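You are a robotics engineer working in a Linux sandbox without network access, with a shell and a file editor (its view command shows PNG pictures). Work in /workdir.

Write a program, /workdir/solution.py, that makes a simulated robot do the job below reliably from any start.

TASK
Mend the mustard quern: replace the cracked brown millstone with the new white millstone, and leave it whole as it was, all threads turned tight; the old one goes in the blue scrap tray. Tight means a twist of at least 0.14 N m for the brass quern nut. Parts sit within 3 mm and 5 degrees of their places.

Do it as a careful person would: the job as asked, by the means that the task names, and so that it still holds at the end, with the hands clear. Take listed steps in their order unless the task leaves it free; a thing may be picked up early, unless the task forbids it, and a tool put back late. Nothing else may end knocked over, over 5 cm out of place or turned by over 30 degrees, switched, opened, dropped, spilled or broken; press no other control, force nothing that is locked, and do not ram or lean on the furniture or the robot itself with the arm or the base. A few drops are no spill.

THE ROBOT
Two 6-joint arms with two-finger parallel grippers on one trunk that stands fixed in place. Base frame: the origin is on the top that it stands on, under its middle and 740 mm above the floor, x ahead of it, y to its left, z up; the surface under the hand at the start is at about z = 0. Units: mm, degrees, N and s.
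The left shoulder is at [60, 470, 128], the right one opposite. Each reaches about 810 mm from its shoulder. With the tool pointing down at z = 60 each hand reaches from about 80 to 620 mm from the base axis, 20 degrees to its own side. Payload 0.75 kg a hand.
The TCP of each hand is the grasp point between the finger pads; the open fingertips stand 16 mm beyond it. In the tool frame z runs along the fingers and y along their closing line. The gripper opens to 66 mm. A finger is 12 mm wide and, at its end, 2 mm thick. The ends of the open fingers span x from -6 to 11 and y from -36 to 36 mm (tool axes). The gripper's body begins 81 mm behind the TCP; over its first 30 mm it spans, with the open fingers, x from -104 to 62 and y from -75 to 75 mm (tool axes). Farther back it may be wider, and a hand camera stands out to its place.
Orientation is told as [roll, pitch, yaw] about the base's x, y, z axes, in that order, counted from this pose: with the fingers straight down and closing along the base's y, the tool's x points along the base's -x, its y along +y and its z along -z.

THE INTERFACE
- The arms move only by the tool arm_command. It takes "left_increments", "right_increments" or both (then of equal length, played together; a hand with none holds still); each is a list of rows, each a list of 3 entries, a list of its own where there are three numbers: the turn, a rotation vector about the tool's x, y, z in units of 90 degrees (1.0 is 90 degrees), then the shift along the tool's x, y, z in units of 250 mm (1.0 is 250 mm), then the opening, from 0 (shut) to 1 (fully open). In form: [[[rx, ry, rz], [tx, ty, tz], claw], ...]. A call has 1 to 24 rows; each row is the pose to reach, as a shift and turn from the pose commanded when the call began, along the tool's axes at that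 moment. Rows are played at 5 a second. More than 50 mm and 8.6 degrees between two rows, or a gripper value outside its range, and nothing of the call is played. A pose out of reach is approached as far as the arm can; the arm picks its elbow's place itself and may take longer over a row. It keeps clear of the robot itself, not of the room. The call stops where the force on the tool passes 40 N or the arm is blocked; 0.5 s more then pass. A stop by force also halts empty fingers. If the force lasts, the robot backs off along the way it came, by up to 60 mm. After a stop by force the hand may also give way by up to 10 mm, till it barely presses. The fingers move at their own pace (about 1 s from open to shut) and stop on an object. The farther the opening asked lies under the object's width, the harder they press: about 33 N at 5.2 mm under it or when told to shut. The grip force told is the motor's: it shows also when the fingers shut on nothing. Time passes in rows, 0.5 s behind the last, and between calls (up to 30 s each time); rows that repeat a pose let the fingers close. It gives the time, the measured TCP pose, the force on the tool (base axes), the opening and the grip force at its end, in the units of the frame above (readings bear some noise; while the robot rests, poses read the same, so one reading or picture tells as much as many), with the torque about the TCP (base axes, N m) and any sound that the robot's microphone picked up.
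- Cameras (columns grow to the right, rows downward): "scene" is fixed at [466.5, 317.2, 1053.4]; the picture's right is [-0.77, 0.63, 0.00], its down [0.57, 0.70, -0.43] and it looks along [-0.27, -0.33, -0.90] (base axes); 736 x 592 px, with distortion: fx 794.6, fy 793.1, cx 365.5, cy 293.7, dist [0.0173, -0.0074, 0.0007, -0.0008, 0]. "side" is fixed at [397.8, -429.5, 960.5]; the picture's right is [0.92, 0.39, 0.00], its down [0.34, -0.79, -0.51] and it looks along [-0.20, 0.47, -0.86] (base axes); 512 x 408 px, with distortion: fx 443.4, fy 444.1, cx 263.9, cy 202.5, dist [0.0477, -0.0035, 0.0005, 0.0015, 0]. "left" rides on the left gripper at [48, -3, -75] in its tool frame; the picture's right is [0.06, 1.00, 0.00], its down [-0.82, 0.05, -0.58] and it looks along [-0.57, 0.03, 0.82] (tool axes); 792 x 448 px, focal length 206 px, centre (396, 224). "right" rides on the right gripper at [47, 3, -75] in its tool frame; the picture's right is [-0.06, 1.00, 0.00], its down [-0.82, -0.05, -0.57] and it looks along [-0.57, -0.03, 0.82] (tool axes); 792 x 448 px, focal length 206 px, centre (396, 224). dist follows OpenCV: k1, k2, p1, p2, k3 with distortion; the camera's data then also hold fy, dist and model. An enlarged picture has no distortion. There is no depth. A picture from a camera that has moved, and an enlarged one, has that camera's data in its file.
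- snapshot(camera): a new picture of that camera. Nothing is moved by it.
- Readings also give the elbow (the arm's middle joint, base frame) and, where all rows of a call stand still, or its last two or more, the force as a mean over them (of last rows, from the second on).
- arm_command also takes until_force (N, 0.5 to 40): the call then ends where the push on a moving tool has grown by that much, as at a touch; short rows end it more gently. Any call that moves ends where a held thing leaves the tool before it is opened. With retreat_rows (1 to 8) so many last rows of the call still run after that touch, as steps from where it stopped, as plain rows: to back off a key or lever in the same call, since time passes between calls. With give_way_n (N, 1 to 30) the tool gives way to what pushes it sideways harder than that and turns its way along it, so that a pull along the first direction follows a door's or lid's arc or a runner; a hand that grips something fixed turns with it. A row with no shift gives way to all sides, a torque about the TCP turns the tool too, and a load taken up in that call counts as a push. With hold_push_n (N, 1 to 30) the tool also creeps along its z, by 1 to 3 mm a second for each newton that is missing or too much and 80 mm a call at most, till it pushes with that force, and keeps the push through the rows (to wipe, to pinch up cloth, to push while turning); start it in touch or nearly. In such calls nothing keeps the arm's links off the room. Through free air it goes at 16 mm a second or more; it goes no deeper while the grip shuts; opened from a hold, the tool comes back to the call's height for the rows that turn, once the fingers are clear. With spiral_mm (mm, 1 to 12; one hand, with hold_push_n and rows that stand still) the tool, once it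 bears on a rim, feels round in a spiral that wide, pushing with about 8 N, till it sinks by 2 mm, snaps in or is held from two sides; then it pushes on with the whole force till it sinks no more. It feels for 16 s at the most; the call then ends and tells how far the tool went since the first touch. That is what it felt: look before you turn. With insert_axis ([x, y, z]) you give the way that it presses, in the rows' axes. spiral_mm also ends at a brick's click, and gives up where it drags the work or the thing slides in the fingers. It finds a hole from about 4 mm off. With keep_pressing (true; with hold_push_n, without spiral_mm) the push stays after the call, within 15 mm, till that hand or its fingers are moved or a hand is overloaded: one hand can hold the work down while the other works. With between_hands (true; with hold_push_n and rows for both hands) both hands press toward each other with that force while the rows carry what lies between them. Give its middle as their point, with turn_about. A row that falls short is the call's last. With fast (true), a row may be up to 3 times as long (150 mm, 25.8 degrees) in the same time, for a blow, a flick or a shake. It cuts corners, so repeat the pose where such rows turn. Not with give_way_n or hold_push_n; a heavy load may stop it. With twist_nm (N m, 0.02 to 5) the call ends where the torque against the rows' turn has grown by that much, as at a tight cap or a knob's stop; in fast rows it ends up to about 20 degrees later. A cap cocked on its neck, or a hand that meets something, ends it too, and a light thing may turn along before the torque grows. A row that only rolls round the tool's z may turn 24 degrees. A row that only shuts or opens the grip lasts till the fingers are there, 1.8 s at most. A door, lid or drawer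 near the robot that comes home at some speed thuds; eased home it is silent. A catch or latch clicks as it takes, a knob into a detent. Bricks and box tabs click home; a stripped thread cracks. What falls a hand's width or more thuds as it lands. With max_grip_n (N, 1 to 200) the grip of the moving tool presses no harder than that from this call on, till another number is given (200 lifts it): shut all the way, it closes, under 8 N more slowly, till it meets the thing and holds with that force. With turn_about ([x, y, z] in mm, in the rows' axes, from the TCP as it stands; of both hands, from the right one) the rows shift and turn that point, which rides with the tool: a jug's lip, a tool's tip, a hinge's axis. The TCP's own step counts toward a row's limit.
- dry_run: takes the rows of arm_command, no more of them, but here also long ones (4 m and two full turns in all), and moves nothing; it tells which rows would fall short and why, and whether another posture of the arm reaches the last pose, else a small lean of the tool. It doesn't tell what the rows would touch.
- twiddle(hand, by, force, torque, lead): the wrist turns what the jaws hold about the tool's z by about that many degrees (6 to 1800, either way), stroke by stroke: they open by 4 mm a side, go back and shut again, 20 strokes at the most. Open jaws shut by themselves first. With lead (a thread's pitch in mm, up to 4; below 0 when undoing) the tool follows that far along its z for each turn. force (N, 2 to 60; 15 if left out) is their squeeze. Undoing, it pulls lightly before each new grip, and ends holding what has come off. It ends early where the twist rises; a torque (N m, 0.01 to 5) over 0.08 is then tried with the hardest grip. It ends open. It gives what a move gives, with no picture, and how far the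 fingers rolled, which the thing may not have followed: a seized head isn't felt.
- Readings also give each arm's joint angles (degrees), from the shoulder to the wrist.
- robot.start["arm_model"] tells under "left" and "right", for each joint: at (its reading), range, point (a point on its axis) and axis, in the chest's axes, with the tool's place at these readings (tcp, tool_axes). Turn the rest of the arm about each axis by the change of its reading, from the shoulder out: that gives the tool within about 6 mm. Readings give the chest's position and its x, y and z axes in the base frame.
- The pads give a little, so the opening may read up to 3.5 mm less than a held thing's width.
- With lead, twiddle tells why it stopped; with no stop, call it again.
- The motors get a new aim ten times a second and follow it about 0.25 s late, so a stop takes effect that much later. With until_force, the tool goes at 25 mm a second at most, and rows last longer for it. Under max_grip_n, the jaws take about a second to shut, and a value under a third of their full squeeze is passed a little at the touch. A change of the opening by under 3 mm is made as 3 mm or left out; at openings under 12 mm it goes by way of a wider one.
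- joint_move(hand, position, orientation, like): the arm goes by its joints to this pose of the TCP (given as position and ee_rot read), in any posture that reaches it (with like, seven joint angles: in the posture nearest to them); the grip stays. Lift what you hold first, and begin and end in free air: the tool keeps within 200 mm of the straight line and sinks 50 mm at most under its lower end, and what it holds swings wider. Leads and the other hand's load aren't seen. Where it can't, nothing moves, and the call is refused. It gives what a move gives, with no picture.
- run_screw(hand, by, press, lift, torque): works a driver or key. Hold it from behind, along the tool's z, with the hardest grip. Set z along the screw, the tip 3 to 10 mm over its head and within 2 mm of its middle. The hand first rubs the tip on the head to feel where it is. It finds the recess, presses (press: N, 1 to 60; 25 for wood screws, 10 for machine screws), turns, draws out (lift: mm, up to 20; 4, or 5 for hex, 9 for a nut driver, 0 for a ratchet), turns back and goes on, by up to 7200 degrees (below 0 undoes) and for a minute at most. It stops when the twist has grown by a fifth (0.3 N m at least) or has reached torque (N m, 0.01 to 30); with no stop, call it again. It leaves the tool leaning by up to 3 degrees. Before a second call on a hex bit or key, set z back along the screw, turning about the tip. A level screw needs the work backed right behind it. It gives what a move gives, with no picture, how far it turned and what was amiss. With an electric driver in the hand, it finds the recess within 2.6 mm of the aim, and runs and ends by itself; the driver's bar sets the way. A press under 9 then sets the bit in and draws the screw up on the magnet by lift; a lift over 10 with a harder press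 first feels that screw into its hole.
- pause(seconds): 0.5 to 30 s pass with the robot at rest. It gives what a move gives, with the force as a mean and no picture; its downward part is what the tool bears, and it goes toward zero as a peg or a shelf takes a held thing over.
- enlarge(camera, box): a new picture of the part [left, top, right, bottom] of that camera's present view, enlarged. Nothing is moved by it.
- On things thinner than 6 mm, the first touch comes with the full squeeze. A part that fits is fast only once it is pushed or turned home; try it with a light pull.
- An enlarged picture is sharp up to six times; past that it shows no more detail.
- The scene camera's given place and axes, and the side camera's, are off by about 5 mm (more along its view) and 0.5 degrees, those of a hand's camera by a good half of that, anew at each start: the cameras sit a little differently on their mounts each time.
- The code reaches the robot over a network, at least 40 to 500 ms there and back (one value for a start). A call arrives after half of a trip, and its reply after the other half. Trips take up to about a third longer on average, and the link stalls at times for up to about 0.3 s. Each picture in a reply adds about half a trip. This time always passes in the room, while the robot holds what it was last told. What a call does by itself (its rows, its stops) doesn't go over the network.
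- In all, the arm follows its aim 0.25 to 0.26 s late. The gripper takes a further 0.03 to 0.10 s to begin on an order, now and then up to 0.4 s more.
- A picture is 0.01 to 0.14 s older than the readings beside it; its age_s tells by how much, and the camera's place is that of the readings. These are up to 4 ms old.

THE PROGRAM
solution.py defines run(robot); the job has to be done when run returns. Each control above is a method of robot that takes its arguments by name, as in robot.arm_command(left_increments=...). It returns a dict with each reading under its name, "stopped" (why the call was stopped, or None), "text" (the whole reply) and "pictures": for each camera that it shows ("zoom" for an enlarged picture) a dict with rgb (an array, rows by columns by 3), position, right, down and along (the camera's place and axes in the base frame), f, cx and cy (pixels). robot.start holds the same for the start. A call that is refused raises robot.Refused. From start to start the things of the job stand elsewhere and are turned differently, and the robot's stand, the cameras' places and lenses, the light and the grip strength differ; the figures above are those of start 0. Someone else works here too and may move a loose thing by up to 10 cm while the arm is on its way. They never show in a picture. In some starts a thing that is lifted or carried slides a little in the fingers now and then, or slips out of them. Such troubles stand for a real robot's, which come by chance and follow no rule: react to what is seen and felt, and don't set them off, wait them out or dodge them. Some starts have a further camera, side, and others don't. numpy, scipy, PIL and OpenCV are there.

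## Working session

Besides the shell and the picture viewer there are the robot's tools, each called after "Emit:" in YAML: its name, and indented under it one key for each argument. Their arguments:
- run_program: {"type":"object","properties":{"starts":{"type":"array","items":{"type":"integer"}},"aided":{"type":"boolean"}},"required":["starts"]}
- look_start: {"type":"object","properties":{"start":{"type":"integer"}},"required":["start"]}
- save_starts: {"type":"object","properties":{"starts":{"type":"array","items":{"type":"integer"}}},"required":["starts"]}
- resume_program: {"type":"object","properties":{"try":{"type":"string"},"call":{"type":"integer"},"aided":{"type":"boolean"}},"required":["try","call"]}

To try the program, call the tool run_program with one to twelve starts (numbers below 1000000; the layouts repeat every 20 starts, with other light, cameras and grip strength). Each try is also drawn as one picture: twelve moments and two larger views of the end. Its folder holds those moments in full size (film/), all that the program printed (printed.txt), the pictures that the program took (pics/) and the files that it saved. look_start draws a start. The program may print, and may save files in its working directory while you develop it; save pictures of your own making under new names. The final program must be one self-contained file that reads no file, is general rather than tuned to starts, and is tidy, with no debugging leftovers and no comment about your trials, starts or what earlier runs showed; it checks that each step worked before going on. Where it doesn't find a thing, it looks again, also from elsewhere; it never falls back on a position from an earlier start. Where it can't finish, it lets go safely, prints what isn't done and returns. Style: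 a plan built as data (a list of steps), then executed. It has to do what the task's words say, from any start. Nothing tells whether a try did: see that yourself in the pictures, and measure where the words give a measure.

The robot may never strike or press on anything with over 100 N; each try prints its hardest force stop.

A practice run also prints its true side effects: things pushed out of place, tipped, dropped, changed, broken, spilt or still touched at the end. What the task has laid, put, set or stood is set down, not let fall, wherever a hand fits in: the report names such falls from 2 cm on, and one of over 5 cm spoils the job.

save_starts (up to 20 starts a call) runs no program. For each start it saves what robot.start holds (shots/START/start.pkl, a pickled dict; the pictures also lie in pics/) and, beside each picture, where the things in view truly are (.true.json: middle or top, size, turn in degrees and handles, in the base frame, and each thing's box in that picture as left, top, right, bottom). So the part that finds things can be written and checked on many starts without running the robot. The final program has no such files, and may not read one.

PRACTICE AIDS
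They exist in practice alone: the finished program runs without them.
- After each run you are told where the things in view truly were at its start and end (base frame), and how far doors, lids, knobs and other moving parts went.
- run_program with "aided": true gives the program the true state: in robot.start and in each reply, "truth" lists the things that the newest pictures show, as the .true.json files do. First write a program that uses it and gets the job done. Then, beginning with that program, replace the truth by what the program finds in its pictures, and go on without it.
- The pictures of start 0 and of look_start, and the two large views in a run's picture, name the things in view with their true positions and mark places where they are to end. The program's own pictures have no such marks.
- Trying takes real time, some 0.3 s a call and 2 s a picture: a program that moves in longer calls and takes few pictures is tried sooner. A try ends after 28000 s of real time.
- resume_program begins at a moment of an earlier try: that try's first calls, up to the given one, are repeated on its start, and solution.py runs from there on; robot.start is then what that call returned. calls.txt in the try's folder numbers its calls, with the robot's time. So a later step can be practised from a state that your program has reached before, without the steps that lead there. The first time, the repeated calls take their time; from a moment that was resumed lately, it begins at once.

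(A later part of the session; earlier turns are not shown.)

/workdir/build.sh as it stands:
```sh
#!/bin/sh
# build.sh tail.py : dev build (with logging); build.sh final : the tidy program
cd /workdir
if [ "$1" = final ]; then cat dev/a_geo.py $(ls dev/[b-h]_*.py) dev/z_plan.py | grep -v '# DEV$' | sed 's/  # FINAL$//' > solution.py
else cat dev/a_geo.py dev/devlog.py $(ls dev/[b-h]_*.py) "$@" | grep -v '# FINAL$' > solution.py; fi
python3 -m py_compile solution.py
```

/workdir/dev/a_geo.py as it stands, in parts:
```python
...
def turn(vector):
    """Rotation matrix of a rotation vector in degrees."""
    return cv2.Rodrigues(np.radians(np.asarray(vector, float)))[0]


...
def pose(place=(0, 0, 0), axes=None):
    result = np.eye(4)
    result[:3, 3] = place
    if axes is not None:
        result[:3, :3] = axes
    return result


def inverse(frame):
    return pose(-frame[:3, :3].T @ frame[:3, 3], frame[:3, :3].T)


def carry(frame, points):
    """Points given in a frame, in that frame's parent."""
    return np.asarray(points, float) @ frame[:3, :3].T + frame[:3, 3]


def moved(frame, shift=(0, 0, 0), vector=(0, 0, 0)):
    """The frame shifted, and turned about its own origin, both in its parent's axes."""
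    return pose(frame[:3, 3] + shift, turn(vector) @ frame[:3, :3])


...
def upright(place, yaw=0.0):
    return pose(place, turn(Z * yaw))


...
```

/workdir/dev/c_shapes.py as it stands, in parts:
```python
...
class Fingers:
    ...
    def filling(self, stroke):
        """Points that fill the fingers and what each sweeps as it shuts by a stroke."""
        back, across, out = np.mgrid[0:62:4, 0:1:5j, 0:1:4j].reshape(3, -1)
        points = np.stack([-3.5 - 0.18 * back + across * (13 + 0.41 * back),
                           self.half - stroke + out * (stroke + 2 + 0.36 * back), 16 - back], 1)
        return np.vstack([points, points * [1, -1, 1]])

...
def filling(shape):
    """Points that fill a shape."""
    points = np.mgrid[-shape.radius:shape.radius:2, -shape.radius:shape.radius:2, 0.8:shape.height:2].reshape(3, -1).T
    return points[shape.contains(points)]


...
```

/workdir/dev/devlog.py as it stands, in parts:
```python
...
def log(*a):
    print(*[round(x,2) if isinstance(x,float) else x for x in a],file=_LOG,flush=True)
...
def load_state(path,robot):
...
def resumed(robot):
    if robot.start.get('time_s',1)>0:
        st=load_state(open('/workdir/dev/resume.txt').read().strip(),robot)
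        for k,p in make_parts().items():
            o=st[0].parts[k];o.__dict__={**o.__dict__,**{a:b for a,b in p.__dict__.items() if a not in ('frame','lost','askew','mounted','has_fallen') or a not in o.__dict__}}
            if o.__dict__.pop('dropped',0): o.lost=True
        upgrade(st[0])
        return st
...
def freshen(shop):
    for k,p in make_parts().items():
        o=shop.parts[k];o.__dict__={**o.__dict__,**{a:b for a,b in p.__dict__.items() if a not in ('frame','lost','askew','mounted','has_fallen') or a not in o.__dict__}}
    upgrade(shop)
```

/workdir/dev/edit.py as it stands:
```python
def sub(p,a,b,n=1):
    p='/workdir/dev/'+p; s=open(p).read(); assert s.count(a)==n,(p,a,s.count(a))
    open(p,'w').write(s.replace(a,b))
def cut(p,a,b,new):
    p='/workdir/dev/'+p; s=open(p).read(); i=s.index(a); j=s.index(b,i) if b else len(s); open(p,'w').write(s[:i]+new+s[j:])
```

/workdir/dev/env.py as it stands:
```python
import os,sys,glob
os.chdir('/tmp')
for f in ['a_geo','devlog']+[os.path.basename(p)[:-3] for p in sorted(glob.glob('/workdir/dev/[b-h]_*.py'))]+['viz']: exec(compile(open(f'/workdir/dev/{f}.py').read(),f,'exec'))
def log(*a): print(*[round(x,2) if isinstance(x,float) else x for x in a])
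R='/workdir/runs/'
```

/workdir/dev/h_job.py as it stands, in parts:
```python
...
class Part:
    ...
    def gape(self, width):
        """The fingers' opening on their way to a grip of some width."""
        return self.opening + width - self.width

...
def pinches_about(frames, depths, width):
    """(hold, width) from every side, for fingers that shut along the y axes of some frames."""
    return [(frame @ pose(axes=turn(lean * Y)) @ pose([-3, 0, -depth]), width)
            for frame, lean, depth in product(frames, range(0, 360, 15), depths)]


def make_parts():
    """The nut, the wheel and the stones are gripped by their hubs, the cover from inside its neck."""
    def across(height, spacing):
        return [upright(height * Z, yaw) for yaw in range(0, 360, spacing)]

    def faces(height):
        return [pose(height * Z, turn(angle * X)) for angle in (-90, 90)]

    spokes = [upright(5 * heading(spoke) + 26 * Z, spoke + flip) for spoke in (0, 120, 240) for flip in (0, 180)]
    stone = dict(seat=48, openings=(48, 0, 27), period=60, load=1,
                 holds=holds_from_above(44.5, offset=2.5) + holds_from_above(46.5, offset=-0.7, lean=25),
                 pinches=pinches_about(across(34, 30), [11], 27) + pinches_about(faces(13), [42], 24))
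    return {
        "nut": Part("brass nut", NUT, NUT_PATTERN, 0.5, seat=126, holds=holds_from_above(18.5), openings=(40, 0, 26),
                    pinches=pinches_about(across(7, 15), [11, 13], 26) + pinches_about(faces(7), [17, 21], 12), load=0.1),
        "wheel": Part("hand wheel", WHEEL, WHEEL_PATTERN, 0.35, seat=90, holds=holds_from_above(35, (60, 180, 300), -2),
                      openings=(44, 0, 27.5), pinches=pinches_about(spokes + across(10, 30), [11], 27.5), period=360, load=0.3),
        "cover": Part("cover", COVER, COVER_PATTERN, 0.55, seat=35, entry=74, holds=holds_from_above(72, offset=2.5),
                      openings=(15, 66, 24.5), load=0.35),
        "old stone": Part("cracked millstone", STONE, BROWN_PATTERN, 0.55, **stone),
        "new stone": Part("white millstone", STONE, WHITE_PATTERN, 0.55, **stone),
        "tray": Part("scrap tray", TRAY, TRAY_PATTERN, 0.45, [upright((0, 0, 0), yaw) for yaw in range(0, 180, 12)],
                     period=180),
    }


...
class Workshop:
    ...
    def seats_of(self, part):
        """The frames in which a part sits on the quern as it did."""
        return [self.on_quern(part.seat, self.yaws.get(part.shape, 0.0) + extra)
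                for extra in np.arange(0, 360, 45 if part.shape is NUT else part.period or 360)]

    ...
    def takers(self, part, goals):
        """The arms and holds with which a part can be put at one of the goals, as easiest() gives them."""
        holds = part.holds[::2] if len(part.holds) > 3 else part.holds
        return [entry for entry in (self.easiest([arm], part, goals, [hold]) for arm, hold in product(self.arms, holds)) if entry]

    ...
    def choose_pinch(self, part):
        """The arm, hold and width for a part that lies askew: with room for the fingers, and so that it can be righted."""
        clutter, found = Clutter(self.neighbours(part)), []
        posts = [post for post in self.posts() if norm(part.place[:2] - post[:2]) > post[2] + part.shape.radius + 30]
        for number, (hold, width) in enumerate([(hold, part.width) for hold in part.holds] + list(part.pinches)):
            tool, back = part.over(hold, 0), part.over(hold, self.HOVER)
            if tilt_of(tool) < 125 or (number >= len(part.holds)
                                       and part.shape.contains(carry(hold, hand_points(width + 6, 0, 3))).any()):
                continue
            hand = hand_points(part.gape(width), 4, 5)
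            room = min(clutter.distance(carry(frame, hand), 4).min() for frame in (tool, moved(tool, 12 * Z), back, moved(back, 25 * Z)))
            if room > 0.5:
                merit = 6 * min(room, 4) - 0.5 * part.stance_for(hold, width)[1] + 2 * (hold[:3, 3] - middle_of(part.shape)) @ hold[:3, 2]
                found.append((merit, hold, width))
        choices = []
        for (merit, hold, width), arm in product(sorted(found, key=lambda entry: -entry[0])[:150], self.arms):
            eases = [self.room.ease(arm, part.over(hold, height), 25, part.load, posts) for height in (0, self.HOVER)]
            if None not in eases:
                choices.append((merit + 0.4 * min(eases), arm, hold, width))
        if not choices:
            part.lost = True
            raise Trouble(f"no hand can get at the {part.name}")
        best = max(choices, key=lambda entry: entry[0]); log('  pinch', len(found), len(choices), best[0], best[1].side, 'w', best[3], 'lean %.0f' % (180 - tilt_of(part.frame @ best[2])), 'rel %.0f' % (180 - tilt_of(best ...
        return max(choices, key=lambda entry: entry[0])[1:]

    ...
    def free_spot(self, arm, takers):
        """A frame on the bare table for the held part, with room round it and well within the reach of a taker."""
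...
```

```bash
cd /workdir; python3 - <<'E'
exec(open('/workdir/dev/edit.py').read())
sub('h_job.py','''        """The fingers' opening on their way to a grip of some width."""
        return self.opening + width - self.width''','''        """The fingers' opening on their way to a grip of some width; a part that lies askew may leave them little room."""
        return width + (self.opening - self.width) * (0.7 if self.askew else 1)''')
sub('h_job.py','pinches_about(across(7, 15), [11, 13], 26)','pinches_about(across(7, 15), [11, 13, 15], 26)')
sub('h_job.py','            if room > 0.5:\n','            if room > 0:\n')
E
./build.sh dev/z_plan.py
cat > /tmp/t5.py <<'E'
exec(open('/workdir/dev/env.py').read())
truth=lambda *a,**k:0
d=R+sys.argv[1]; rng=np.random.default_rng(1)
def rest(shape,tilt,yaw,spin,xy):
    f=upright((0,0,0),yaw)@pose(axes=turn(tilt*Y))@upright((0,0,0),spin)
    return moved(f,[*xy,-carry(f,filling(shape))[:,2].min()+.7])
for name,tilt,spin in (('nut',90,0),('nut',180,0),('wheel',35,60),('wheel',35,180),('wheel',163,0),('wheel',163,180),('new stone',156,0),('new stone',90,0),('cover',105,0),('cover',180,0)):
  for xy in ((300,-160),(330,60),(90,-200)):
    shop,_=load_state(d+'/state_seen.pkl',None); freshen(shop)
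    part=shop.parts[name]; shop.parts['nut'].frame=None
    part.frame=rest(part.shape,tilt,rng.uniform(0,360),spin,xy); part.askew,part.lost,part.mounted=True,False,False
    print('==',name,tilt,spin,xy)
    t=time.time()
    try: arm,hold,w=shop.choose_pinch(part)
    except Trouble as e: print('   ',e); continue
    arm.part,arm.in_hand,arm.span=part,inverse(hold),w
    r=shop.free_spot(arm,shop.takers(part,shop.seats_of(part))); print('  t %.1f'%(time.time()-t), 'NO SPOT' if r is None else '')
E
python3 /tmp/t5.py 037_start100 2>&1 | cut -c1-200
```

```text
== nut 90 0 (300, -160)
  pinch 94 58 -18.01 right w 26 lean 0 rel 90 stance 36 room 8.2
  spot chosen [ 360. -160.    0.] 67.84 4.97 1.0 36.25
  t 1.5 
== nut 90 0 (330, 60)
  pinch 123 105 0.28 left w 26 lean 15 rel 75 stance 22 room 6.69
  spot chosen [420. -40.   0.] 106.84 -13.59 1.0 21.75
  t 2.5 
== nut 90 0 (90, -200)
  pinch 95 58 -24.35 right w 26 lean 0 rel 90 stance 53 room 8.2
  spot chosen [ 360. -160.    0.] 67.84 21.37 1.0 52.52
  t 1.6 
== nut 180 0 (300, -160)
  pinch 180 100 -51.22 right w 26 lean 15 rel 165 stance 110 room 3.85
  spot chosen [ 360. -160.    0.] 67.84 2.9 1.0 109.97
  t 1.9 
== nut 180 0 (330, 60)
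  pinch 99 91 -48.7 left w 26 lean 15 rel 165 stance 108 room 3.85
  spot chosen [420. -40.   0.] 106.84 -16.5 1.0 107.95
  t 2.4 
== nut 180 0 (90, -200)
  pinch 245 89 -57.55 right w 26 lean 15 rel 165 stance 110 room 3.85
  spot chosen [ 360. -160.    0.] 67.84 2.9 1.0 109.97
  t 2.2 
== wheel 35 60 (300, -160)
  pinch 28 24 41.45 right w 27.5 lean 20 rel 15 stance 0 room 9.38
  spot chosen [ 380. -220.    0.] 74.59 35.99 1.0 0.0
  t 0.5 
== wheel 35 60 (330, 60)
  pinch 14 14 43.46 left w 27.5 lean 5 rel 30 stance 0 room 5.05
  spot chosen [420. -60.   0.] 61.43 -12.05 1.0 0.0
  t 0.5 
== wheel 35 60 (90, -200)
  pinch 28 18 40.82 right w 27.5 lean 20 rel 15 stance 0 room 9.38
  spot chosen [ 380. -220.    0.] 74.59 36.76 1.0 0.0
  t 0.4 
== wheel 35 180 (300, -160)
  pinch 28 28 43.75 right w 27.5 lean 20 rel 15 stance 0 room 8.84
  spot chosen [ 380. -220.    0.] 74.59 35.99 1.0 0.0
  t 0.4 
== wheel 35 180 (330, 60)
  pinch 25 27 19.46 right w 27.5 lean 20 rel 15 stance 0 room 1.4
  spot chosen [ 380. -220.    0.] 74.59 36.76 1.0 0.0
  t 0.5 
== wheel 35 180 (90, -200)
  pinch 28 20 40.68 right w 27.5 lean 20 rel 15 stance 0 room 8.84
  spot chosen [ 380. -220.    0.] 74.59 36.76 1.0 0.0
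  t 0.5 
== wheel 163 0 (300, -160)
  pinch 116 97 -25.08 right w 27.5 lean 41 rel 150 stance 85 room 35.2
  spot chosen [ 380. -220.    0.] 74.59 -2.21 1.0 84.96
  t 1.5 
== wheel 163 0 (330, 60)
  pinch 120 105 -21.63 right w 27.5 lean 28 rel 135 stance 72 room 43.02
  spot chosen [ 380. -220.    0.] 74.59 -1.04 1.0 71.52
  t 1.4 
== wheel 163 0 (90, -200)
  pinch 114 65 -26.6 right w 27.5 lean 2 rel 165 stance 99 room 45.26
  spot chosen [ 380. -220.    0.] 74.59 -1.41 1.0 98.89
  t 1.4 
== wheel 163 180 (300, -160)
  pinch 101 82 -30.83 right w 27.5 lean 16 rel 165 stance 100 room 11.08
  spot chosen [ 380. -220.    0.] 74.59 -1.2 1.0 99.8
  t 1.3 
== wheel 163 180 (330, 60)
  pinch 102 109 -32.34 right w 27.5 lean 26 rel 150 stance 84 room 6.84
  spot chosen [ 380. -220.    0.] 74.59 -2.39 1.0 84.06
  t 1.6 
== wheel 163 180 (90, -200)
  pinch 104 61 -25.12 right w 27.5 lean 39 rel 135 stance 71 room 8.96
  spot chosen [ 380. -220.    0.] 74.59 -1.31 1.0 70.57
  t 1.2 
== new stone 156 0 (300, -160)
    no hand can get at the white millstone
== new stone 156 0 (330, 60)
    no hand can get at the white millstone
== new stone 156 0 (90, -200)
    no hand can get at the white millstone
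== new stone 90 0 (300, -160)
  pinch 16 12 -17.5 right w 27 lean 33 rel 75 stance 9 room 7.38
  spot chosen [ 380. -200.    0.] 69.57 -1.78 1.0 9.37
  t 0.5 
== new stone 90 0 (330, 60)
  pinch 26 22 -9.44 left w 27 lean 33 rel 75 stance 9 room 6.59
  spot chosen [280. 400.   0.] 75.87 -3.56 1.0 9.37
  t 0.5 
== new stone 90 0 (90, -200)
  pinch 23 10 -15.12 right w 27 lean 15 rel 75 stance 9 room 42.19
  spot chosen [ 380. -200.    0.] 69.57 -2.35 1.0 9.37
  t 0.5 
== cover 105 0 (300, -160)
    no hand can get at the cover
== cover 105 0 (330, 60)
    no hand can get at the cover
== cover 105 0 (90, -200)
    no hand can get at the cover
== cover 180 0 (300, -160)
    no hand can get at the cover
== cover 180 0 (330, 60)
    no hand can get at the cover
== cover 180 0 (90, -200)
    no hand can get at the cover
```

```bash
cd /workdir
python3 - <<'E'
exec(open('/workdir/dev/edit.py').read())
sub('h_job.py','merit = 6 * min(room, 4) - 0.5 *','merit = 6 * min(room, 3) - 0.6 *')
E
for d in runs/037_* runs/038_* runs/040_* runs/041_*; do echo $d $(grep -h GREMLIN $d/log.txt | head -1) $(grep '#####' $d/log.txt | tail -1) $(grep TRUTH $d/log.txt | tail -1 | cut -c8-170); done 2>/dev/null; ls runs/037_start107 | grep -v view; grep STATE runs/037_start107/log.txt
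```

```text
runs/037_start100 !!! GREMLIN [ 35.81 -11.71 191.57] ##### lay the nut aside NEW 147,-279,21 y156 t0 | COV 182,-70,73 y90 t0 | WHL 182,-69,122 y93 t0 | NUT 201,-48,124 y-106 t96 | OLD 182,-70,69 y90 t0 |
runs/037_start101 !!! GREMLIN [ -2.19 -1.51 181.39] ##### unscrew the nut NEW 349,152,21 y-33 t0 | COV 268,-80,73 y-90 t0 | WHL 268,-81,122 y-90 t0 | NUT 268,-80,141 y-47 t0 | OLD 268,-80,69 y-90 t0 |
runs/037_start102 !!! GREMLIN [ 0.49 2.65 157.68] ##### unscrew the nut NEW 290,202,21 y-172 t0 | COV 218,70,73 y-90 t0 | WHL 218,69,122 y-90 t0 | NUT 218,70,141 y-27 t0 | OLD 218,70,69 y-90 t0 |
runs/037_start103 !!! GREMLIN [ -1.19 1.02 169.47] ##### unscrew the nut NEW 218,174,21 y178 t0 | COV 168,20,73 y-90 t0 | WHL 168,19,122 y-90 t0 | NUT 168,20,141 y8 t0 | OLD 168,20,69 y-90 t0 |
runs/037_start105 !!! GREMLIN [ -1.21 -1. 168.17] ##### unscrew the nut NEW 7,-184,21 y152 t0 | COV 132,-20,73 y90 t0 | WHL 132,-19,122 y90 t0 | NUT 132,-20,141 y151 t0 | OLD 132,-20,69 y90 t0 |
runs/037_start106 !!! GREMLIN [ 0.2 -1.91 180.64] ##### unscrew the nut NEW 126,-197,21 y79 t0 | COV 132,30,73 y90 t0 | WHL 132,31,122 y90 t0 | NUT 132,30,141 y-156 t0 | OLD 132,30,69 y90 t0 |
runs/037_start107 !!! GREMLIN [ 37.06 13.02 191.8 ] ##### lay the nut aside NEW 167,-207,21 y-41 t0 | COV 132,30,73 y90 t0 | WHL 132,31,122 y90 t0 | NUT 157,35,122 y124 t61 | OLD 132,30,69 y90 t0 |
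runs/037_start108 !!! GREMLIN [ 5.68 16.46 198.56] ##### lay the nut aside NEW 308,224,21 y-36 t0 | COV 168,20,73 y-90 t0 | WHL 168,19,122 y-90 t0 | NUT 175,50,118 y-46 t180 | OLD 168,20,69 y-90 t0 |
runs/037_start109 !!! GREMLIN [-28.35 -33.29 185.29] ##### lay the nut aside NEW 255,183,21 y-106 t0 | COV 218,-30,73 y-90 t0 | WHL 218,-31,122 y-90 t0 | NUT 131,-53,12 y36 t156 | OLD 218,-30,69 y-90 t0 |
runs/037_start110 !!! GREMLIN [ -0.03 0.78 172.11] ##### unscrew the nut NEW 164,179,21 y97 t0 | COV 268,20,73 y-90 t0 | WHL 268,19,122 y-98 t0 | NUT 268,20,141 y-22 t0 | OLD 268,20,69 y-90 t0 |
runs/037_start112 !!! GREMLIN [ 39.37 17.11 190.95] ##### lay the nut aside NEW 72,-245,21 y3 t0 | COV 182,30,73 y90 t0 | WHL 182,31,122 y90 t0 | NUT 170,5,123 y-81 t102 | OLD 182,30,69 y90 t0 |
runs/037_start119 !!! GREMLIN [ 26.87 29.23 196.66] ##### lay the nut aside NEW 137,125,21 y-80 t0 | COV 268,20,73 y-90 t0 | WHL 268,19,122 y-90 t0 | NUT 265,44,122 y-119 t64 | OLD 268,20,69 y-90 t0 |
runs/038_start120 !!! GREMLIN [ 0.32 -2.56 142.97] ##### put the cracked millstone in the scrap tray NEW 147,-279,21 y156 t0 | COV 0,-275,38 y120 t0 | WHL 338,-278,32 y90 t0 | NUT 360,-138,7 y-23 t0 | OLD 182,-70,69 y90 t0 |
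runs/038_start121 !!! GREMLIN [-31.95 -3.42 159.81] ##### take the hand wheel off NEW 349,152,21 y-33 t0 | COV 266,-80,73 y-90 t0 | WHL 101,-115,18 y-1 t163 | NUT 123,-215,7 y27 t0 | OLD 268,-80,69 y-90 t0 |
runs/038_start122 !!! GREMLIN [ 4.54 -50.08 160.67] ##### put the cracked millstone in the scrap tray NEW 290,202,21 y-172 t0 | COV 189,264,38 y-90 t0 | WHL -33,222,32 y-179 t0 | NUT 108,223,7 y179 t0 | OLD 260,-80,50 y-3 t90 |
runs/038_start123 !!! GREMLIN [-34.51 26.21 169.6 ] ##### take the hand wheel off NEW 218,174,21 y178 t0 | COV 167,21,73 y-90 t0 | WHL 154,30,140 y-87 t32 | NUT 102,243,7 y-88 t0 | OLD 168,20,69 y-90 t0 |
runs/038_start126 ##### take the hands away NEW 132,30,69 y29 t0 | COV 132,30,73 y90 t0 | WHL 132,31,122 y90 t0 | NUT 132,30,133 y139 t0 | OLD 84,235,25 y30 t0 |
runs/038_start127 !!! GREMLIN [ 11.59 6.21 175.08] ##### take the hand wheel off NEW 167,-207,21 y-41 t0 | COV 132,30,73 y90 t0 | WHL 132,31,122 y74 t0 | NUT 271,160,7 y-15 t0 | OLD 132,30,69 y90 t0 |
runs/038_start128 ##### take the hands away NEW 168,21,69 y-30 t0 | COV 167,20,73 y-90 t0 | WHL 168,19,122 y-90 t0 | NUT 168,20,133 y9 t0 | OLD 293,-185,25 y-90 t0 |
runs/038_start129 ##### take the hands away NEW 218,-29,69 y-85 t0 | COV 218,-28,73 y-90 t0 | WHL 218,-31,122 y-90 t0 | NUT 218,-30,133 y-23 t0 | OLD 243,-223,25 y-89 t0 |
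runs/038_start130 !!! GREMLIN [ 37.85 59.65 151.6 ] ##### take the hand wheel off NEW 164,180,21 y97 t0 | COV 268,18,73 y-89 t0 | WHL 386,176,18 y30 t163 | NUT 316,202,7 y-27 t0 | OLD 268,20,69 y-90 t0 |
runs/038_start132 !!! GREMLIN [-25.81 17.3 162.65] ##### take the hand wheel off NEW 72,-245,21 y3 t0 | COV 182,31,73 y89 t0 | WHL 181,68,130 y6 t66 | NUT 335,127,7 y54 t0 | OLD 182,30,69 y90 t0 |
runs/038_start134 !!! GREMLIN [ 23.4 -17.46 169.79] ##### take the hand wheel off NEW 254,104,21 y120 t0 | COV 267,-79,73 y-90 t0 | WHL 433,-235,18 y165 t163 | NUT 399,-264,7 y-154 t180 | OLD 268,-80,69 y-90 t0 |
runs/038_start139 !!! GREMLIN [ 4.16 13.81 169.1 ] ##### take the hand wheel off NEW 137,125,21 y-80 t0 | COV 268,20,73 y-90 t0 | WHL 268,19,122 y-95 t0 | NUT 321,199,7 y-117 t0 | OLD 268,20,69 y-90 t0 |
runs/040_start202 ##### take the cover off
runs/041_start140 !!! GREMLIN [ 54.85 -33.44 156.39] ##### take the cover off
runs/041_start141 ##### take the hands away
runs/041_start142 !!! GREMLIN [ 38.82 74.09 147.81] ##### take the cover off
runs/041_start143 ##### take the hands away
runs/041_start144 !!! GREMLIN [ 43.06 -15.63 163.93] ##### take the cover off
runs/041_start145 !!! GREMLIN [ 25.63 16.37 175.15] ##### put the cracked millstone in the scrap tray
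runs/041_start146 !!! GREMLIN [ 29.8 -77.81 187.53] ##### take the cover off
runs/041_start147 !!! GREMLIN [-33.53 73.57 142.77] ##### put the cracked millstone in the scrap tray
runs/041_start148 !!! GREMLIN [ 60.96 113.34 144.96] ##### take the cover off
runs/041_start149 ##### take the hands away
runs/041_start151 !!! GREMLIN [ -1.81 -37.11 169.08] ##### put the cracked millstone in the scrap tray
runs/041_start202 ##### take the hands away
calls.txt
film
film.png
joints.txt
log.txt
map_0311379a.npy
map_0ae3f30d.npy
pics
printed.txt
solution.py
state_1.pkl
state_2.pkl
state_3.pkl
state_c81.pkl
state_seen.pkl
== STATE 1 call 7
== STATE 2 call 16
== STATE 3 call 76
== STATE c81 call 81
== STATE seen call 95
```

```bash
cd /workdir; python3 - <<'E'
exec(open('/workdir/dev/edit.py').read())
sub('devlog.py',"""open('/workdir/dev/resume.txt').read().strip(),robot)""","""[l for l in open('/workdir/dev/resume.txt').read().split() if l.split('start')[-1].split('/')[0].split('_')[0]==os.getcwd().split('start')[-1].split('_')[0]][-1],robot)""")
E
./build.sh dev/z_plan.py; : > dev/resume.txt; for r in 037_start107 037_start108 037_start100 038_start121 038_start123 038_start132 038_start122; do f=$(ls runs/$r/state_c*.pkl | tail -1); echo /workdir/$f >> dev/resume.txt; done; cat dev/resume.txt; cat lg.sh; ls runs | grep -v _start | head; ls runs | grep -c .; ls -d runs/03[0-4]*
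```

```text
/workdir/runs/037_start107/state_c81.pkl
/workdir/runs/037_start108/state_c78.pkl
/workdir/runs/037_start100/state_c77.pkl
/workdir/runs/038_start121/state_c73.pkl
/workdir/runs/038_start123/state_c106.pkl
/workdir/runs/038_start132/state_c98.pkl
/workdir/runs/038_start122/state_c144.pkl
#!/bin/sh
# lg.sh run [from-pattern] : compact log
sed -n "/${2:-.}/,\$p" runs/$1/log.txt | grep -Ev "${3:-settle|look (left|right) news|  view|TRUTH|route}" | sed 's/  */ /g' | cut -c1-${W:-190}
109
runs/030_start8
runs/031_start8
runs/032_start8
runs/033_start8
runs/034_start8
```

Emit:
resume_program:
  try: "037_start107"
  call: 81
  aided: true

```text
start 107: the program ran to its end; ended at 831 s after 274 calls; force stops 0; side effects: none; picture: runs/042_start107/film.png
truly, at the start (base frame, mm): new white millstone middle [167.0, -207.0, 21.0], turned -41.0 degrees; yellow stone cover middle [132.0, 30.0, 73.0], turned 90.0 degrees; red hand wheel middle [132.0, 31.0, 122.0], turned 90.0 degrees; brass quern nut middle [132.0, 30.0, 133.0], turned 90.0 degrees; cracked brown millstone middle [132.0, 30.0, 69.0], turned 90.0 degrees; quern scrap top [72.0, 237.0, 4.0], turned 101.0 degrees; blue scrap tray middle [72.0, 237.0, 15.0], turned 101.0 degrees
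truly, at the end (base frame, mm): new white millstone middle [132.0, 31.0, 69.0], turned -91.0 degrees; yellow stone cover middle [132.0, 31.0, 73.0], turned 90.0 degrees; red hand wheel middle [132.0, 31.0, 122.0], turned 90.0 degrees; brass quern nut middle [132.0, 30.0, 133.0], turned 137.0 degrees; cracked brown millstone middle [72.0, 238.0, 25.0], turned 30.0 degrees; quern scrap top [72.0, 237.0, 4.0], turned 101.0 degrees
The quern is mended.
```

```bash
cd /workdir; W=170 ./lg.sh 042_start107 . 'settle|look (left|right) news|  view|route|held' | sed '/take the hand wheel off/q'; W=170 ./lg.sh 042_start107 "start the nut" 'settle|look (left|right) news|  view|route|held|TRUTH|stroke' | head -70
```

```text
##### lay the nut aside
 trace [-90. 120. 15.]
 spot white millstone [ 165.19 -212.67 0. ] 0.0 1.0
 spot scrap tray [ 68.13 233.98 0. ] 0.0 0.91
seat left [-0.55 -1.39 -3.64] [-0. 0. 0.] 0.92
seat left [-0.45 -1.46 -3.78] [-0. -0. 0.] 0.93
seat left [-0.43 -1.59 -4.19] [-0. -0. 0.] 0.88
seat left [-0.44 -1.48 -3.72] [-0. -0. 0.] 0.92
 fallen? [-94. 72. 12.] t81 merit 1.9 share 0.62
 fallen? [-159. 40. 10.] t88 merit 1.2 share 0.59
 fallen? [-94. 72. 12.] t81 merit 1.1 share 0.59
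 fallen? [-158. 40. 10.] t88 merit 1.0 share 0.59
 spot white millstone [ 165.19 -212.67 0. ] 0.0 1.0
 spot scrap tray [ 68.36 233.95 0. ] 0.0 0.91
seat left [-0.41 -1.52 -4.07] [-0. -0. 0.] 0.9
seat left [-0.4 -1.54 -4.17] [-0. -0. 0.] 0.9
seat left [-0.42 -1.51 -4.11] [-0. -0. 0.] 0.92
seat left [-0.41 -1.49 -3.9 ] [-0. -0. 0.] 0.96
 fallen? [153. 30. 123.] t57 merit 10.3 share 0.89
 fallen? [153. 31. 123.] t57 merit 10.1 share 0.89
 fallen? [153. 31. 123.] t63 merit 9.8 share 0.88
 fallen? [153. 30. 121.] t34 merit 4.2 share 0.70
 lies brass nut [147.61 28.05 119.11] 57.07 mounted False askew True
 TRUTH NEW 167,-207,21 y-41 t0 | COV 132,30,73 y90 t0 | WHL 132,31,122 y90 t0 | NUT 157,35,122 y124 t61 | OLD 132,30,69 y90 t0 |
 pinch 11 10 -8.95 left w 26 lean 15 rel 45 stance 0 room 1.97
 examine brass nut [147.18 28.25 121.73] -24.35 62.88 0.88
 reach brass nut [147.41 28.28 119.79] 0.83
 reach brass nut [148.31 27.52 117.24] 0.9
gripped 289.4 tool [159.37 36.18 136.47] w 25.8 32.7 F [-1.4 3.3 0. ] [-0.01, 0.08, -0.03] 
 TRUTH NEW 167,-207,21 y-41 t0 | COV 132,30,73 y90 t0 | WHL 132,31,122 y90 t0 | NUT 156,36,122 y122 t61 | OLD 132,30,69 y90 t0 |
 in hand brass nut [ 8.81 -0.74 20.51] [-15.25 56.85 15.1 ] 0.96
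 spot white millstone [ 165.26 -212.47 0. ] 0.0 1.0
 spot scrap tray [ 23.72 221.62 0. ] 0.0 0.43
 spot chosen [280. 140. 0.] 71.37 11.44 1.0 0.0
 in hand brass nut [10.5 -0.45 17.38] [ 3.2 -1.12 0.02] 1.0
 surface 1.0
letting go 310.4 tool [283.18 144.58 21.59] w 25.2 32.7 F [ 0.2 -0.2 4. ] [-0.02, 0.04, 0.04] 
 TRUTH NEW 167,-207,21 y-41 t0 | COV 132,30,73 y90 t0 | WHL 132,31,122 y90 t0 | NUT 284,140,7 y8 t1 |
 trace [282. 136. 15.]
 spot white millstone [ 165.19 -212.67 0. ] 0.0 1.0
 spot scrap tray [ 68.16 233.98 0. ] 0.0 0.91
 fallen? [281. 136. 7.] t2 merit 12.7 share 0.98
 fallen? [281. 136. 7.] t2 merit 12.6 share 0.98
 fallen? [281. 136. 7.] t2 merit 12.6 share 0.97
 fallen? [281. 136. 7.] t2 merit 12.6 share 0.97
 lies brass nut [281.17 136.18 0.25] 1.86 mounted False askew False
 TRUTH NEW 167,-207,21 y-41 t0 | COV 132,30,73 y90 t0 | WHL 132,31,122 y90 t0 | NUT 284,140,7 y8 t0 | OLD 132,30,69 y90 t0 |
 TRUTH NEW 167,-207,21 y-41 t0 | COV 132,30,73 y90 t0 | WHL 132,31,122 y90 t0 | NUT 284,140,7 y8 t0 | OLD 132,30,69 y90 t0 |
== STATE 4 call 148
##### take the hand wheel off
##### start the nut on its thread
 spot brass nut [281. 137.3 0. ] 0.0 1.0
 examine brass nut [280.98 137.15 1.22] -0.32 0.0 0.95
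 reach brass nut [280.84 137.39 1.59] 0.94
 reach brass nut [280.75 137.29 1.45] 0.97
gripped 672.5 tool [280.48 137.56 19.25] w 24.9 32.9 F [ 0. -1.1 -0.4] [-0.02, -0.06, -0.04] 
 in hand brass nut [-0.4 -0.41 17.64] [-0.62 -0.66 -0. ] 1.0
 in hand brass nut [ 0.09 -0.42 18.87] [-3.4 1.46 -0.05] 0.99
over 691.3 tool [128. 24.72 160.76] w 24.9 33.2 F [-0.3 1.6 -0.1] [0.07, 0.04, -0.01] 
lowered 135.0 694.3 tool [127.44 24. 155.56] w 24.9 33.1 F [ 0.7 -2.7 4.8] [0.27, 0.13, -0.02] 
pulled 0.2 699.1 tool [128.82 26.09 154.45] w 24.9 32.7 F [ 0.5 4.2 -15.6] [-0.32, -0.06, 0.04] 
== STATE 11 call 310
##### turn the nut tight
 nut seen [ -0.64 -1.45 135.22] 132.81 0.95
 STOP 808.3 tool [128.34 25.76 147.68] w 24.9 33.4 F [-0.2 0. 1.1] [0.07, 0.04, -0.2] stopped in row 18 (left hand): the torque grew by the amount asked; the commanded po
 nip 0.03 [0.03 0.22 0.23 0.22 0.24 0.25]
 resync [ 0.33 -0.04 -3.12] [0.59 0.1 1.34]
 nut seen [ 0.35 1.07 127.27] 126.0 0.95
== STATE 12 call 353
##### take the hands away
== STATE 13 call 355
```

Emit:
resume_program:
  try: "037_start108"
  call: 78
  aided: true

```text
start 108: the program ran to its end; ended at 1181 s after 409 calls; force stops 0; side effects: none; picture: runs/043_start108/film.png
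truly, at the start (base frame, mm): new white millstone middle [308.0, 224.0, 21.0], turned -36.0 degrees; yellow stone cover middle [168.0, 20.0, 73.0], turned -90.0 degrees; red hand wheel middle [168.0, 19.0, 122.0], turned -90.0 degrees; brass quern nut middle [168.0, 20.0, 133.0], turned -90.0 degrees; cracked brown millstone middle [168.0, 20.0, 69.0], turned -90.0 degrees; quern scrap top [293.0, -185.0, 4.0], turned -76.0 degrees; blue scrap tray middle [293.0, -185.0, 15.0], turned -76.0 degrees; quern leaflet middle [536.0, -33.0, 133.0], turned -100.0 degrees
truly, at the end (base frame, mm): new white millstone middle [168.0, 19.0, 69.0], turned 31.0 degrees; yellow stone cover middle [168.0, 19.0, 73.0], turned -90.0 degrees; red hand wheel middle [168.0, 19.0, 122.0], turned -89.0 degrees; brass quern nut middle [168.0, 20.0, 133.0], turned 126.0 degrees; cracked brown millstone middle [292.0, -185.0, 25.0], turned -120.0 degrees; quern scrap top [293.0, -185.0, 4.0], turned -76.0 degrees; blue scrap tray middle [293.0, -185.0, 15.0], turned -76.0 degrees
start the nut on its thread: the thread did not take the nut
start the nut on its thread: the brass nut has been moved
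The quern is mended.
```

```bash
cd /workdir; cat > rl.sh <<'E'
#!/bin/sh
# rl.sh run [from] : recovery log
sed -n "/${2:-.}/,\$p" runs/$1/log.txt | grep -E "${3:-TROUBLE|GREMLIN|####|lies|pinch|trace|chosen|gripped|letting|STOP}" | sed 's/  */ /g' | cut -c1-${W:-130}
E
chmod +x rl.sh; W=150 ./rl.sh 043_start108 "start the nut" 'TROUBLE|####|lies|pinch|trace|chosen|gripped|letting|STOP|reach|examine|in hand|pulled|TRUTH' | sed 's/TRUTH.*NUT/TRUTH NUT/; s/| OLD.*//' | head -90
```

```text
##### start the nut on its thread
 examine brass nut [ 100.07 -218.98 0.13] -2.0 0.0 0.94
 reach brass nut [ 99.94 -219.22 0.32] 0.93
 reach brass nut [ 99.68 -219.22 0.34] 0.88
gripped 732.7 tool [ 100.23 -220.05 19.12] w 27.0 29.1 F [ 0.8 2.4 -0.3] [0.06, 0.02, -0.05] 
 TRUTH NUT 103,-224,7 y-77 t180 
 in hand brass nut [-1.06 -0.09 18.46] [ 0.62 -0.72 0. ] 0.98
 in hand brass nut [-1.23 -0.1 18.61] [-0.07 -0.17 0. ] 1.0
 TRUTH NUT 167,19,145 y19 t179 
 TRUTH NUT 168,20,133 y18 t179 
pulled 9.1 765.5 tool [164.53 22.74 155.84] w 27.0 28.6 F [-0.2 -2.8 -2.4] [0.11, 0.04, 0.04] 
 TRUTH NUT 167,17,144 y159 t179 |
 spot chosen [ 100. -220. 0.] 76.22 42.97 0.985 0.0
 in hand brass nut [-1.1 -0.1 18.47] [-0.6 0.53 0. ] 0.98
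letting go 784.7 tool [ 99.99 -220.56 18.45] w 27.0 28.7 F [-0.4 -0.1 4. ] [-0.22, 0.1, 0.0] 
 TRUTH NUT 103,-225,7 y-75 t180 
 examine brass nut [ 100.23 -219.8 0.12] -0.19 0.0 0.96
!!! TROUBLE the thread did not take the nut 
 TRUTH
 pinch 358 75 -57.65 right w 26 lean 30 rel 150 stance 94 room 3.01
 examine brass nut [ 99.27 -219.32 17.17] -0.04 170.46 0.94
 reach brass nut [ 99.51 -219.48 15.03] 0.87
 reach brass nut [ 99.26 -219.61 13.69] 0.9
gripped 805.8 tool [ 89.95 -214.77 16.64] w 27.6 28.6 F [-0.9 1.2 -0.1] [-0.06, -0.1, -0.06] 
 TRUTH NUT 102,-226,7 y-75 t180 
 in hand brass nut [ 5.31 -0.08 10.96] [-172.63 5.62 -32.34] 0.89
 spot chosen [ 100. -220. 0.] 76.22 1.47 0.985 98.25
 in hand brass nut [ 5.12 0.04 10.92] [99.51 62.26 73.55] 0.92
letting go 827.4 tool [ 86.55 -218.59 23.82] w 27.2 29.0 F [-0.3 1.1 6.5] [-0.05, -0.08, 0.01] 
 TRUTH NUT 101,-225,15 y83 t77 
 trace [ 538. -272. 15.]
 lies brass nut [ 94.5 -215.26 12.4 ] 89.59 mounted False askew True
 TRUTH NUT 104,-220,13 y96 t90 
 pinch 138 91 -11.72 right w 26 lean 5 rel 90 stance 36 room 5.66
 examine brass nut [ 96.14 -216.18 7.84] -95.3 91.11 0.94
 reach brass nut [ 94.64 -215. 11.76] 0.89
!!! TROUBLE the brass nut has been moved 
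 TRUTH NUT 104,-220,13 y96 t90 
 pinch 63 40 -16.63 right w 26 lean 5 rel 90 stance 36 room 2.83
 examine brass nut [ 95.78 -216.06 8.09] -95.82 91.1 0.93
 reach brass nut [ 95.2 -215.6 10.5] 0.94
 reach brass nut [ 95.37 -215.71 10.68] 0.88
gripped 922.1 tool [ 104.82 -212.92 23.19] w 25.4 28.5 F [ 0.8 1.9 -0.9] [-0.12, 0.05, -0.04] 
 TRUTH NUT 104,-220,13 y95 t90 
 in hand brass nut [10.8 -0.12 9.63] [59.77 76.68 65.96] 1.0
 spot chosen [ 100. -220. 0.] 76.22 2.2 0.985 36.25
 in hand brass nut [ 9.54 -0.15 11.36] [ 4.33 39.36 -2.17] 1.0
letting go 938.4 tool [ 91.87 -221.2 20.99] w 25.0 29.4 F [-2.5 -0.7 7.8] [-0.08, -0.07, -0.09] 
 TRUTH NUT 100,-227,13 y27 t32 
 trace [ 538. -272. 15.]
 lies brass nut [ 93.58 -219.17 -0.06] 2.83 mounted False askew False
 TRUTH NUT 96,-225,7 y22 t0 
 examine brass nut [ 93.16 -219.91 0. ] -0.74 0.0 0.96
 reach brass nut [ 93.01 -220.17 0.34] 0.94
 reach brass nut [ 92.92 -220.12 0.16] 0.89
gripped 1019.6 tool [ 93.25 -220.86 18.91] w 25.6 28.5 F [-0.6 -0.1 0.7] [-0.02, -0.04, 0.01] 
 TRUTH NUT 97,-225,7 y26 t0 
 in hand brass nut [-2.09 -0.41 18.52] [ 0.52 0.03 -0. ] 0.99
 in hand brass nut [-3.36 -0.5 18.56] [0.09 0.27 0. ] 1.0
 TRUTH NUT 167,20,147 y125 t1 
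 in hand brass nut [-2.81 -0.42 18.77] [ 0.98 0.04 -0. ] 0.99
 TRUTH NUT 168,20,141 y127 t0 
pulled 1.2 1047.2 tool [165.52 26.03 153.64] w 25.2 29.0 F [ 1.1 8.2 -16.7] [0.29, 0.1, 0.0] 
 TRUTH NUT 168,20,140 y-90 t0 |
 TRUTH NUT 168,20,140 y-90 t0 
##### turn the nut tight
 TRUTH NUT 168,20,139 y53 t0 |
 TRUTH NUT 168,20,139 y-166 t0 |
 TRUTH NUT 168,20,138 y-26 t0 |
 TRUTH NUT 168,20,137 y115 t0 |
 TRUTH NUT 168,20,136 y-105 t0 |
 TRUTH NUT 168,20,136 y37 t0 |
 TRUTH NUT 168,20,135 y-172 t0 |
 TRUTH NUT 168,20,134 y-31 t0 |
 STOP 1161.5 tool [166.22 25.62 145.67] w 25.2 29.1 F [ 0.7 -0.1 -0.2] [-0.03, 0.04, -0.2] stopped in row 20 (left hand): the torque grew by the amoun
 TRUTH NUT 168,20,133 y131 t0 |
 TRUTH NUT 168,20,133 y126 t0 |
 TRUTH NUT 168,20,133 y126 t0 
##### take the hands away
 TRUTH NUT 168,20,133 y126 t0 
```

Emit:
resume_program:
  try: "038_start121"
  call: 73
  aided: true

```text
start 121: the program ran to its end; ended at 847 s after 303 calls; force stops 1, the hardest at 42 N; side effects: none; picture: runs/044_start121/film.png
truly, at the start (base frame, mm): new white millstone middle [349.0, 152.0, 21.0], turned -33.0 degrees; yellow stone cover middle [268.0, -80.0, 73.0], turned -90.0 degrees; red hand wheel middle [268.0, -81.0, 122.0], turned -90.0 degrees; brass quern nut middle [268.0, -80.0, 133.0], turned -90.0 degrees; cracked brown millstone middle [268.0, -80.0, 69.0], turned -90.0 degrees; quern scrap top [312.0, -268.0, 4.0], turned -67.0 degrees; blue scrap tray middle [312.0, -268.0, 15.0], turned -67.0 degrees; quern leaflet middle [579.0, -53.0, 133.0], turned -99.0 degrees
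truly, at the end (base frame, mm): new white millstone middle [268.0, -81.0, 69.0], turned -90.0 degrees; yellow stone cover middle [269.0, -79.0, 73.0], turned -90.0 degrees; red hand wheel middle [268.0, -82.0, 122.0], turned -90.0 degrees; brass quern nut middle [268.0, -80.0, 133.0], turned -167.0 degrees; cracked brown millstone middle [313.0, -266.0, 25.0], turned -127.0 degrees; quern scrap top [312.0, -267.0, 4.0], turned -67.0 degrees; blue scrap tray middle [312.0, -267.0, 15.0], turned -67.0 degrees
unscrew the nut: the fingers missed the nut
unscrew the nut: the fingers missed the nut
unscrew the nut: the fingers missed the nut
unscrew the nut: the fingers missed the nut
The quern is mended.
```

Emit:
resume_program:
  try: "038_start123"
  call: 106
  aided: true

```text
start 123: the program ran to its end; ended at 906 s after 245 calls; force stops 0; side effects: none; picture: runs/045_start123/film.png
truly, at the start (base frame, mm): new white millstone middle [218.0, 174.0, 21.0], turned 178.0 degrees; yellow stone cover middle [168.0, 20.0, 73.0], turned -90.0 degrees; red hand wheel middle [168.0, 19.0, 122.0], turned -90.0 degrees; brass quern nut middle [168.0, 20.0, 133.0], turned -90.0 degrees; cracked brown millstone middle [168.0, 20.0, 69.0], turned -90.0 degrees; quern scrap top [197.0, -165.0, 4.0], turned -77.0 degrees; quern leaflet middle [444.0, -103.0, 133.0], turned -88.0 degrees; blue scrap tray middle [197.0, -165.0, 15.0], turned -77.0 degrees
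truly, at the end (base frame, mm): new white millstone middle [168.0, 19.0, 69.0], turned 31.0 degrees; yellow stone cover middle [169.0, 18.0, 73.0], turned -90.0 degrees; red hand wheel middle [168.0, 19.0, 122.0], turned -91.0 degrees; brass quern nut middle [168.0, 20.0, 133.0], turned 70.0 degrees; cracked brown millstone middle [197.0, -164.0, 25.0], turned -120.0 degrees; quern scrap top [197.0, -165.0, 4.0], turned -77.0 degrees; quern leaflet middle [444.0, -103.0, 133.0], turned -88.0 degrees; blue scrap tray middle [197.0, -165.0, 15.0], turned -77.0 degrees
The quern is mended.
```

```bash
cd /workdir; cat dev/b_table.py | sed -n 1,75p; grep -n -B3 "trace" runs/043_start108/log.txt | head -20; grep -n -B2 "trace" runs/042_start107/log.txt | head -4
```

```text
# ---------------------------------------------------------------- the table's grain

def tint(rgb):
    """Log ratios red/green and blue/green, which do not change with the brightness."""
    logs = np.log(rgb + 6.0)
    return np.stack([logs[..., 0] - logs[..., 1], logs[..., 2] - logs[..., 1]], -1)


def table_colour(view):
    """The table's colour in a picture: that of the commonest green."""
    rgb = blur(view.rgb, 2)[::3, ::3].reshape(-1, 3)
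    tints = tint(rgb)
    green = (rgb[:, 1] > 45) & (tints.sum(1) < -0.22) & (tints.max(1) < 0.12) & (tints.min(1) > -0.75)
    if green.sum() < 50:
        return np.array([90.0, 130.0, 105.0])
    middle = np.median(tints[green], axis=0)
    for _ in range(3):
        near = green & (norm(tints - middle, axis=1) < 0.12)
        if near.sum() < 25:
            return np.median(rgb[green], axis=0)
        middle = tints[near].mean(0)
    return np.median(rgb[near], axis=0)


def table_mask(view, colour):
    rgb = blur(view.rgb, 1.2)
    change = tint(rgb) - tint(colour)
    return ((norm(change, axis=-1) < 0.2) & (change.sum(-1) < 0.25)
            & (rgb[..., 1] > 0.35 * colour[1])).astype(np.float32) * view.clear


class TableMap:
    """The grain of the table top from above, one cell to the millimetre, and where the table has been seen bare."""

    LOW, HIGH = np.array([-200, -620]), np.array([720, 620])
    PATCH = 24

    def __init__(self):
        x, y = np.meshgrid(*(np.arange(a, b, dtype=float) for a, b in zip(self.LOW, self.HIGH)), indexing="ij")
        self.points = np.stack([x, y, np.zeros_like(x)], -1)
        self.total, self.weight, self.bare = np.zeros((3, *x.shape), np.float32)

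    def flatten(self, view, mask):
        """The picture's grain laid on the map, and how much each cell of it can be trusted."""
        pixels = view.project(self.points).astype(np.float32)
        across = np.gradient(pixels, axis=0), np.gradient(pixels, axis=1)
        area = np.abs(across[0][..., 0] * across[1][..., 1] - across[0][..., 1] * across[1][..., 0])
        detail = area / (np.sqrt((across[0] ** 2).sum(-1) + (across[1] ** 2).sum(-1)) + 1e-6)
        seen = ((sample(mask, pixels) > 0.99) & (detail > 0.22)).astype(np.uint8)
        seen = cv2.erode(cv2.morphologyEx(seen, cv2.MORPH_CLOSE, disc(2)), disc(5)).astype(np.float32)
        light = np.log(view.rgb @ np.float32([0.3, 0.45, 0.25]) + 5)
        light = np.where(area > 3, sample(blur(light, 1.0), pixels), sample(light, pixels))
        grain = (blur(light * seen, 1.1) / (blur(seen, 1.1) + 1e-4)
                 - blur(light * seen, 4) / (blur(seen, 4) + 1e-4)) * seen
        grain /= np.sqrt(blur(grain ** 2, 6) / (blur(seen, 6) + 1e-4) + 2e-5)
        return np.clip(grain, -2.5, 2.5), seen * np.minimum(area, 3)

    def add(self, view):
        grain, trust = self.flatten(view, table_mask(view, table_colour(view)))
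        self.total += grain * trust
        self.weight += trust
        self.bare += trust

    def was_bare(self, points):
        return sample(cv2.dilate(self.bare, disc(10)), (points[..., :2] - self.LOW)[..., ::-1]) > 0

    def spots(self, margin):
        """Points with a margin of bare table round them; for each, that table's width and how much of it is mapped."""
        bare = cv2.morphologyEx((self.bare > 0).astype(np.uint8), cv2.MORPH_CLOSE, disc(5))
        pieces = cv2.connectedComponents(np.pad(bare, 1))[1]
        top = pieces == 1 + np.argmax(np.bincount(pieces.ravel())[1:])
        width = cv2.distanceTransform(top.astype(np.uint8), cv2.DIST_L2, 5)[1:-1, 1:-1] + 5
        mapped = cv2.blur((self.weight > 0).astype(np.float32), (100, 100))
1-##### lay the nut aside
2-  route 0 0 (0, 0, 0) 18.0
3-  view 1
4:  trace [ 414. -148.   15.]
--
90-    held 326.1 z 0 true-est [ 2. -5. -0.] tilt 180 0 w 37.0
91-  route 8 0 (0, 0, 0) 18.0
92-  view 23
93:  trace [ 538. -272.   15.]
--
550-    held 829.6 z 14 true-est [ 3.  0. -0.] tilt 90 98 w 37.2
551-  route 10 0 (0, 0, 0) 18.0
552-  view 100
553:  trace [ 538. -272.   15.]
--
641-    held 940.6 z 7 true-est [-5. -4. -6.] tilt 0 36 w 35.0
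642-  route 10 0 (0, 0, 0) 18.0
643-  view 121
644:  trace [ 538. -272.   15.]
2-  route 1 0 (0, 0, 0) 18.0
3-  view 1
4:  trace [-90. 120.  15.]
--
```

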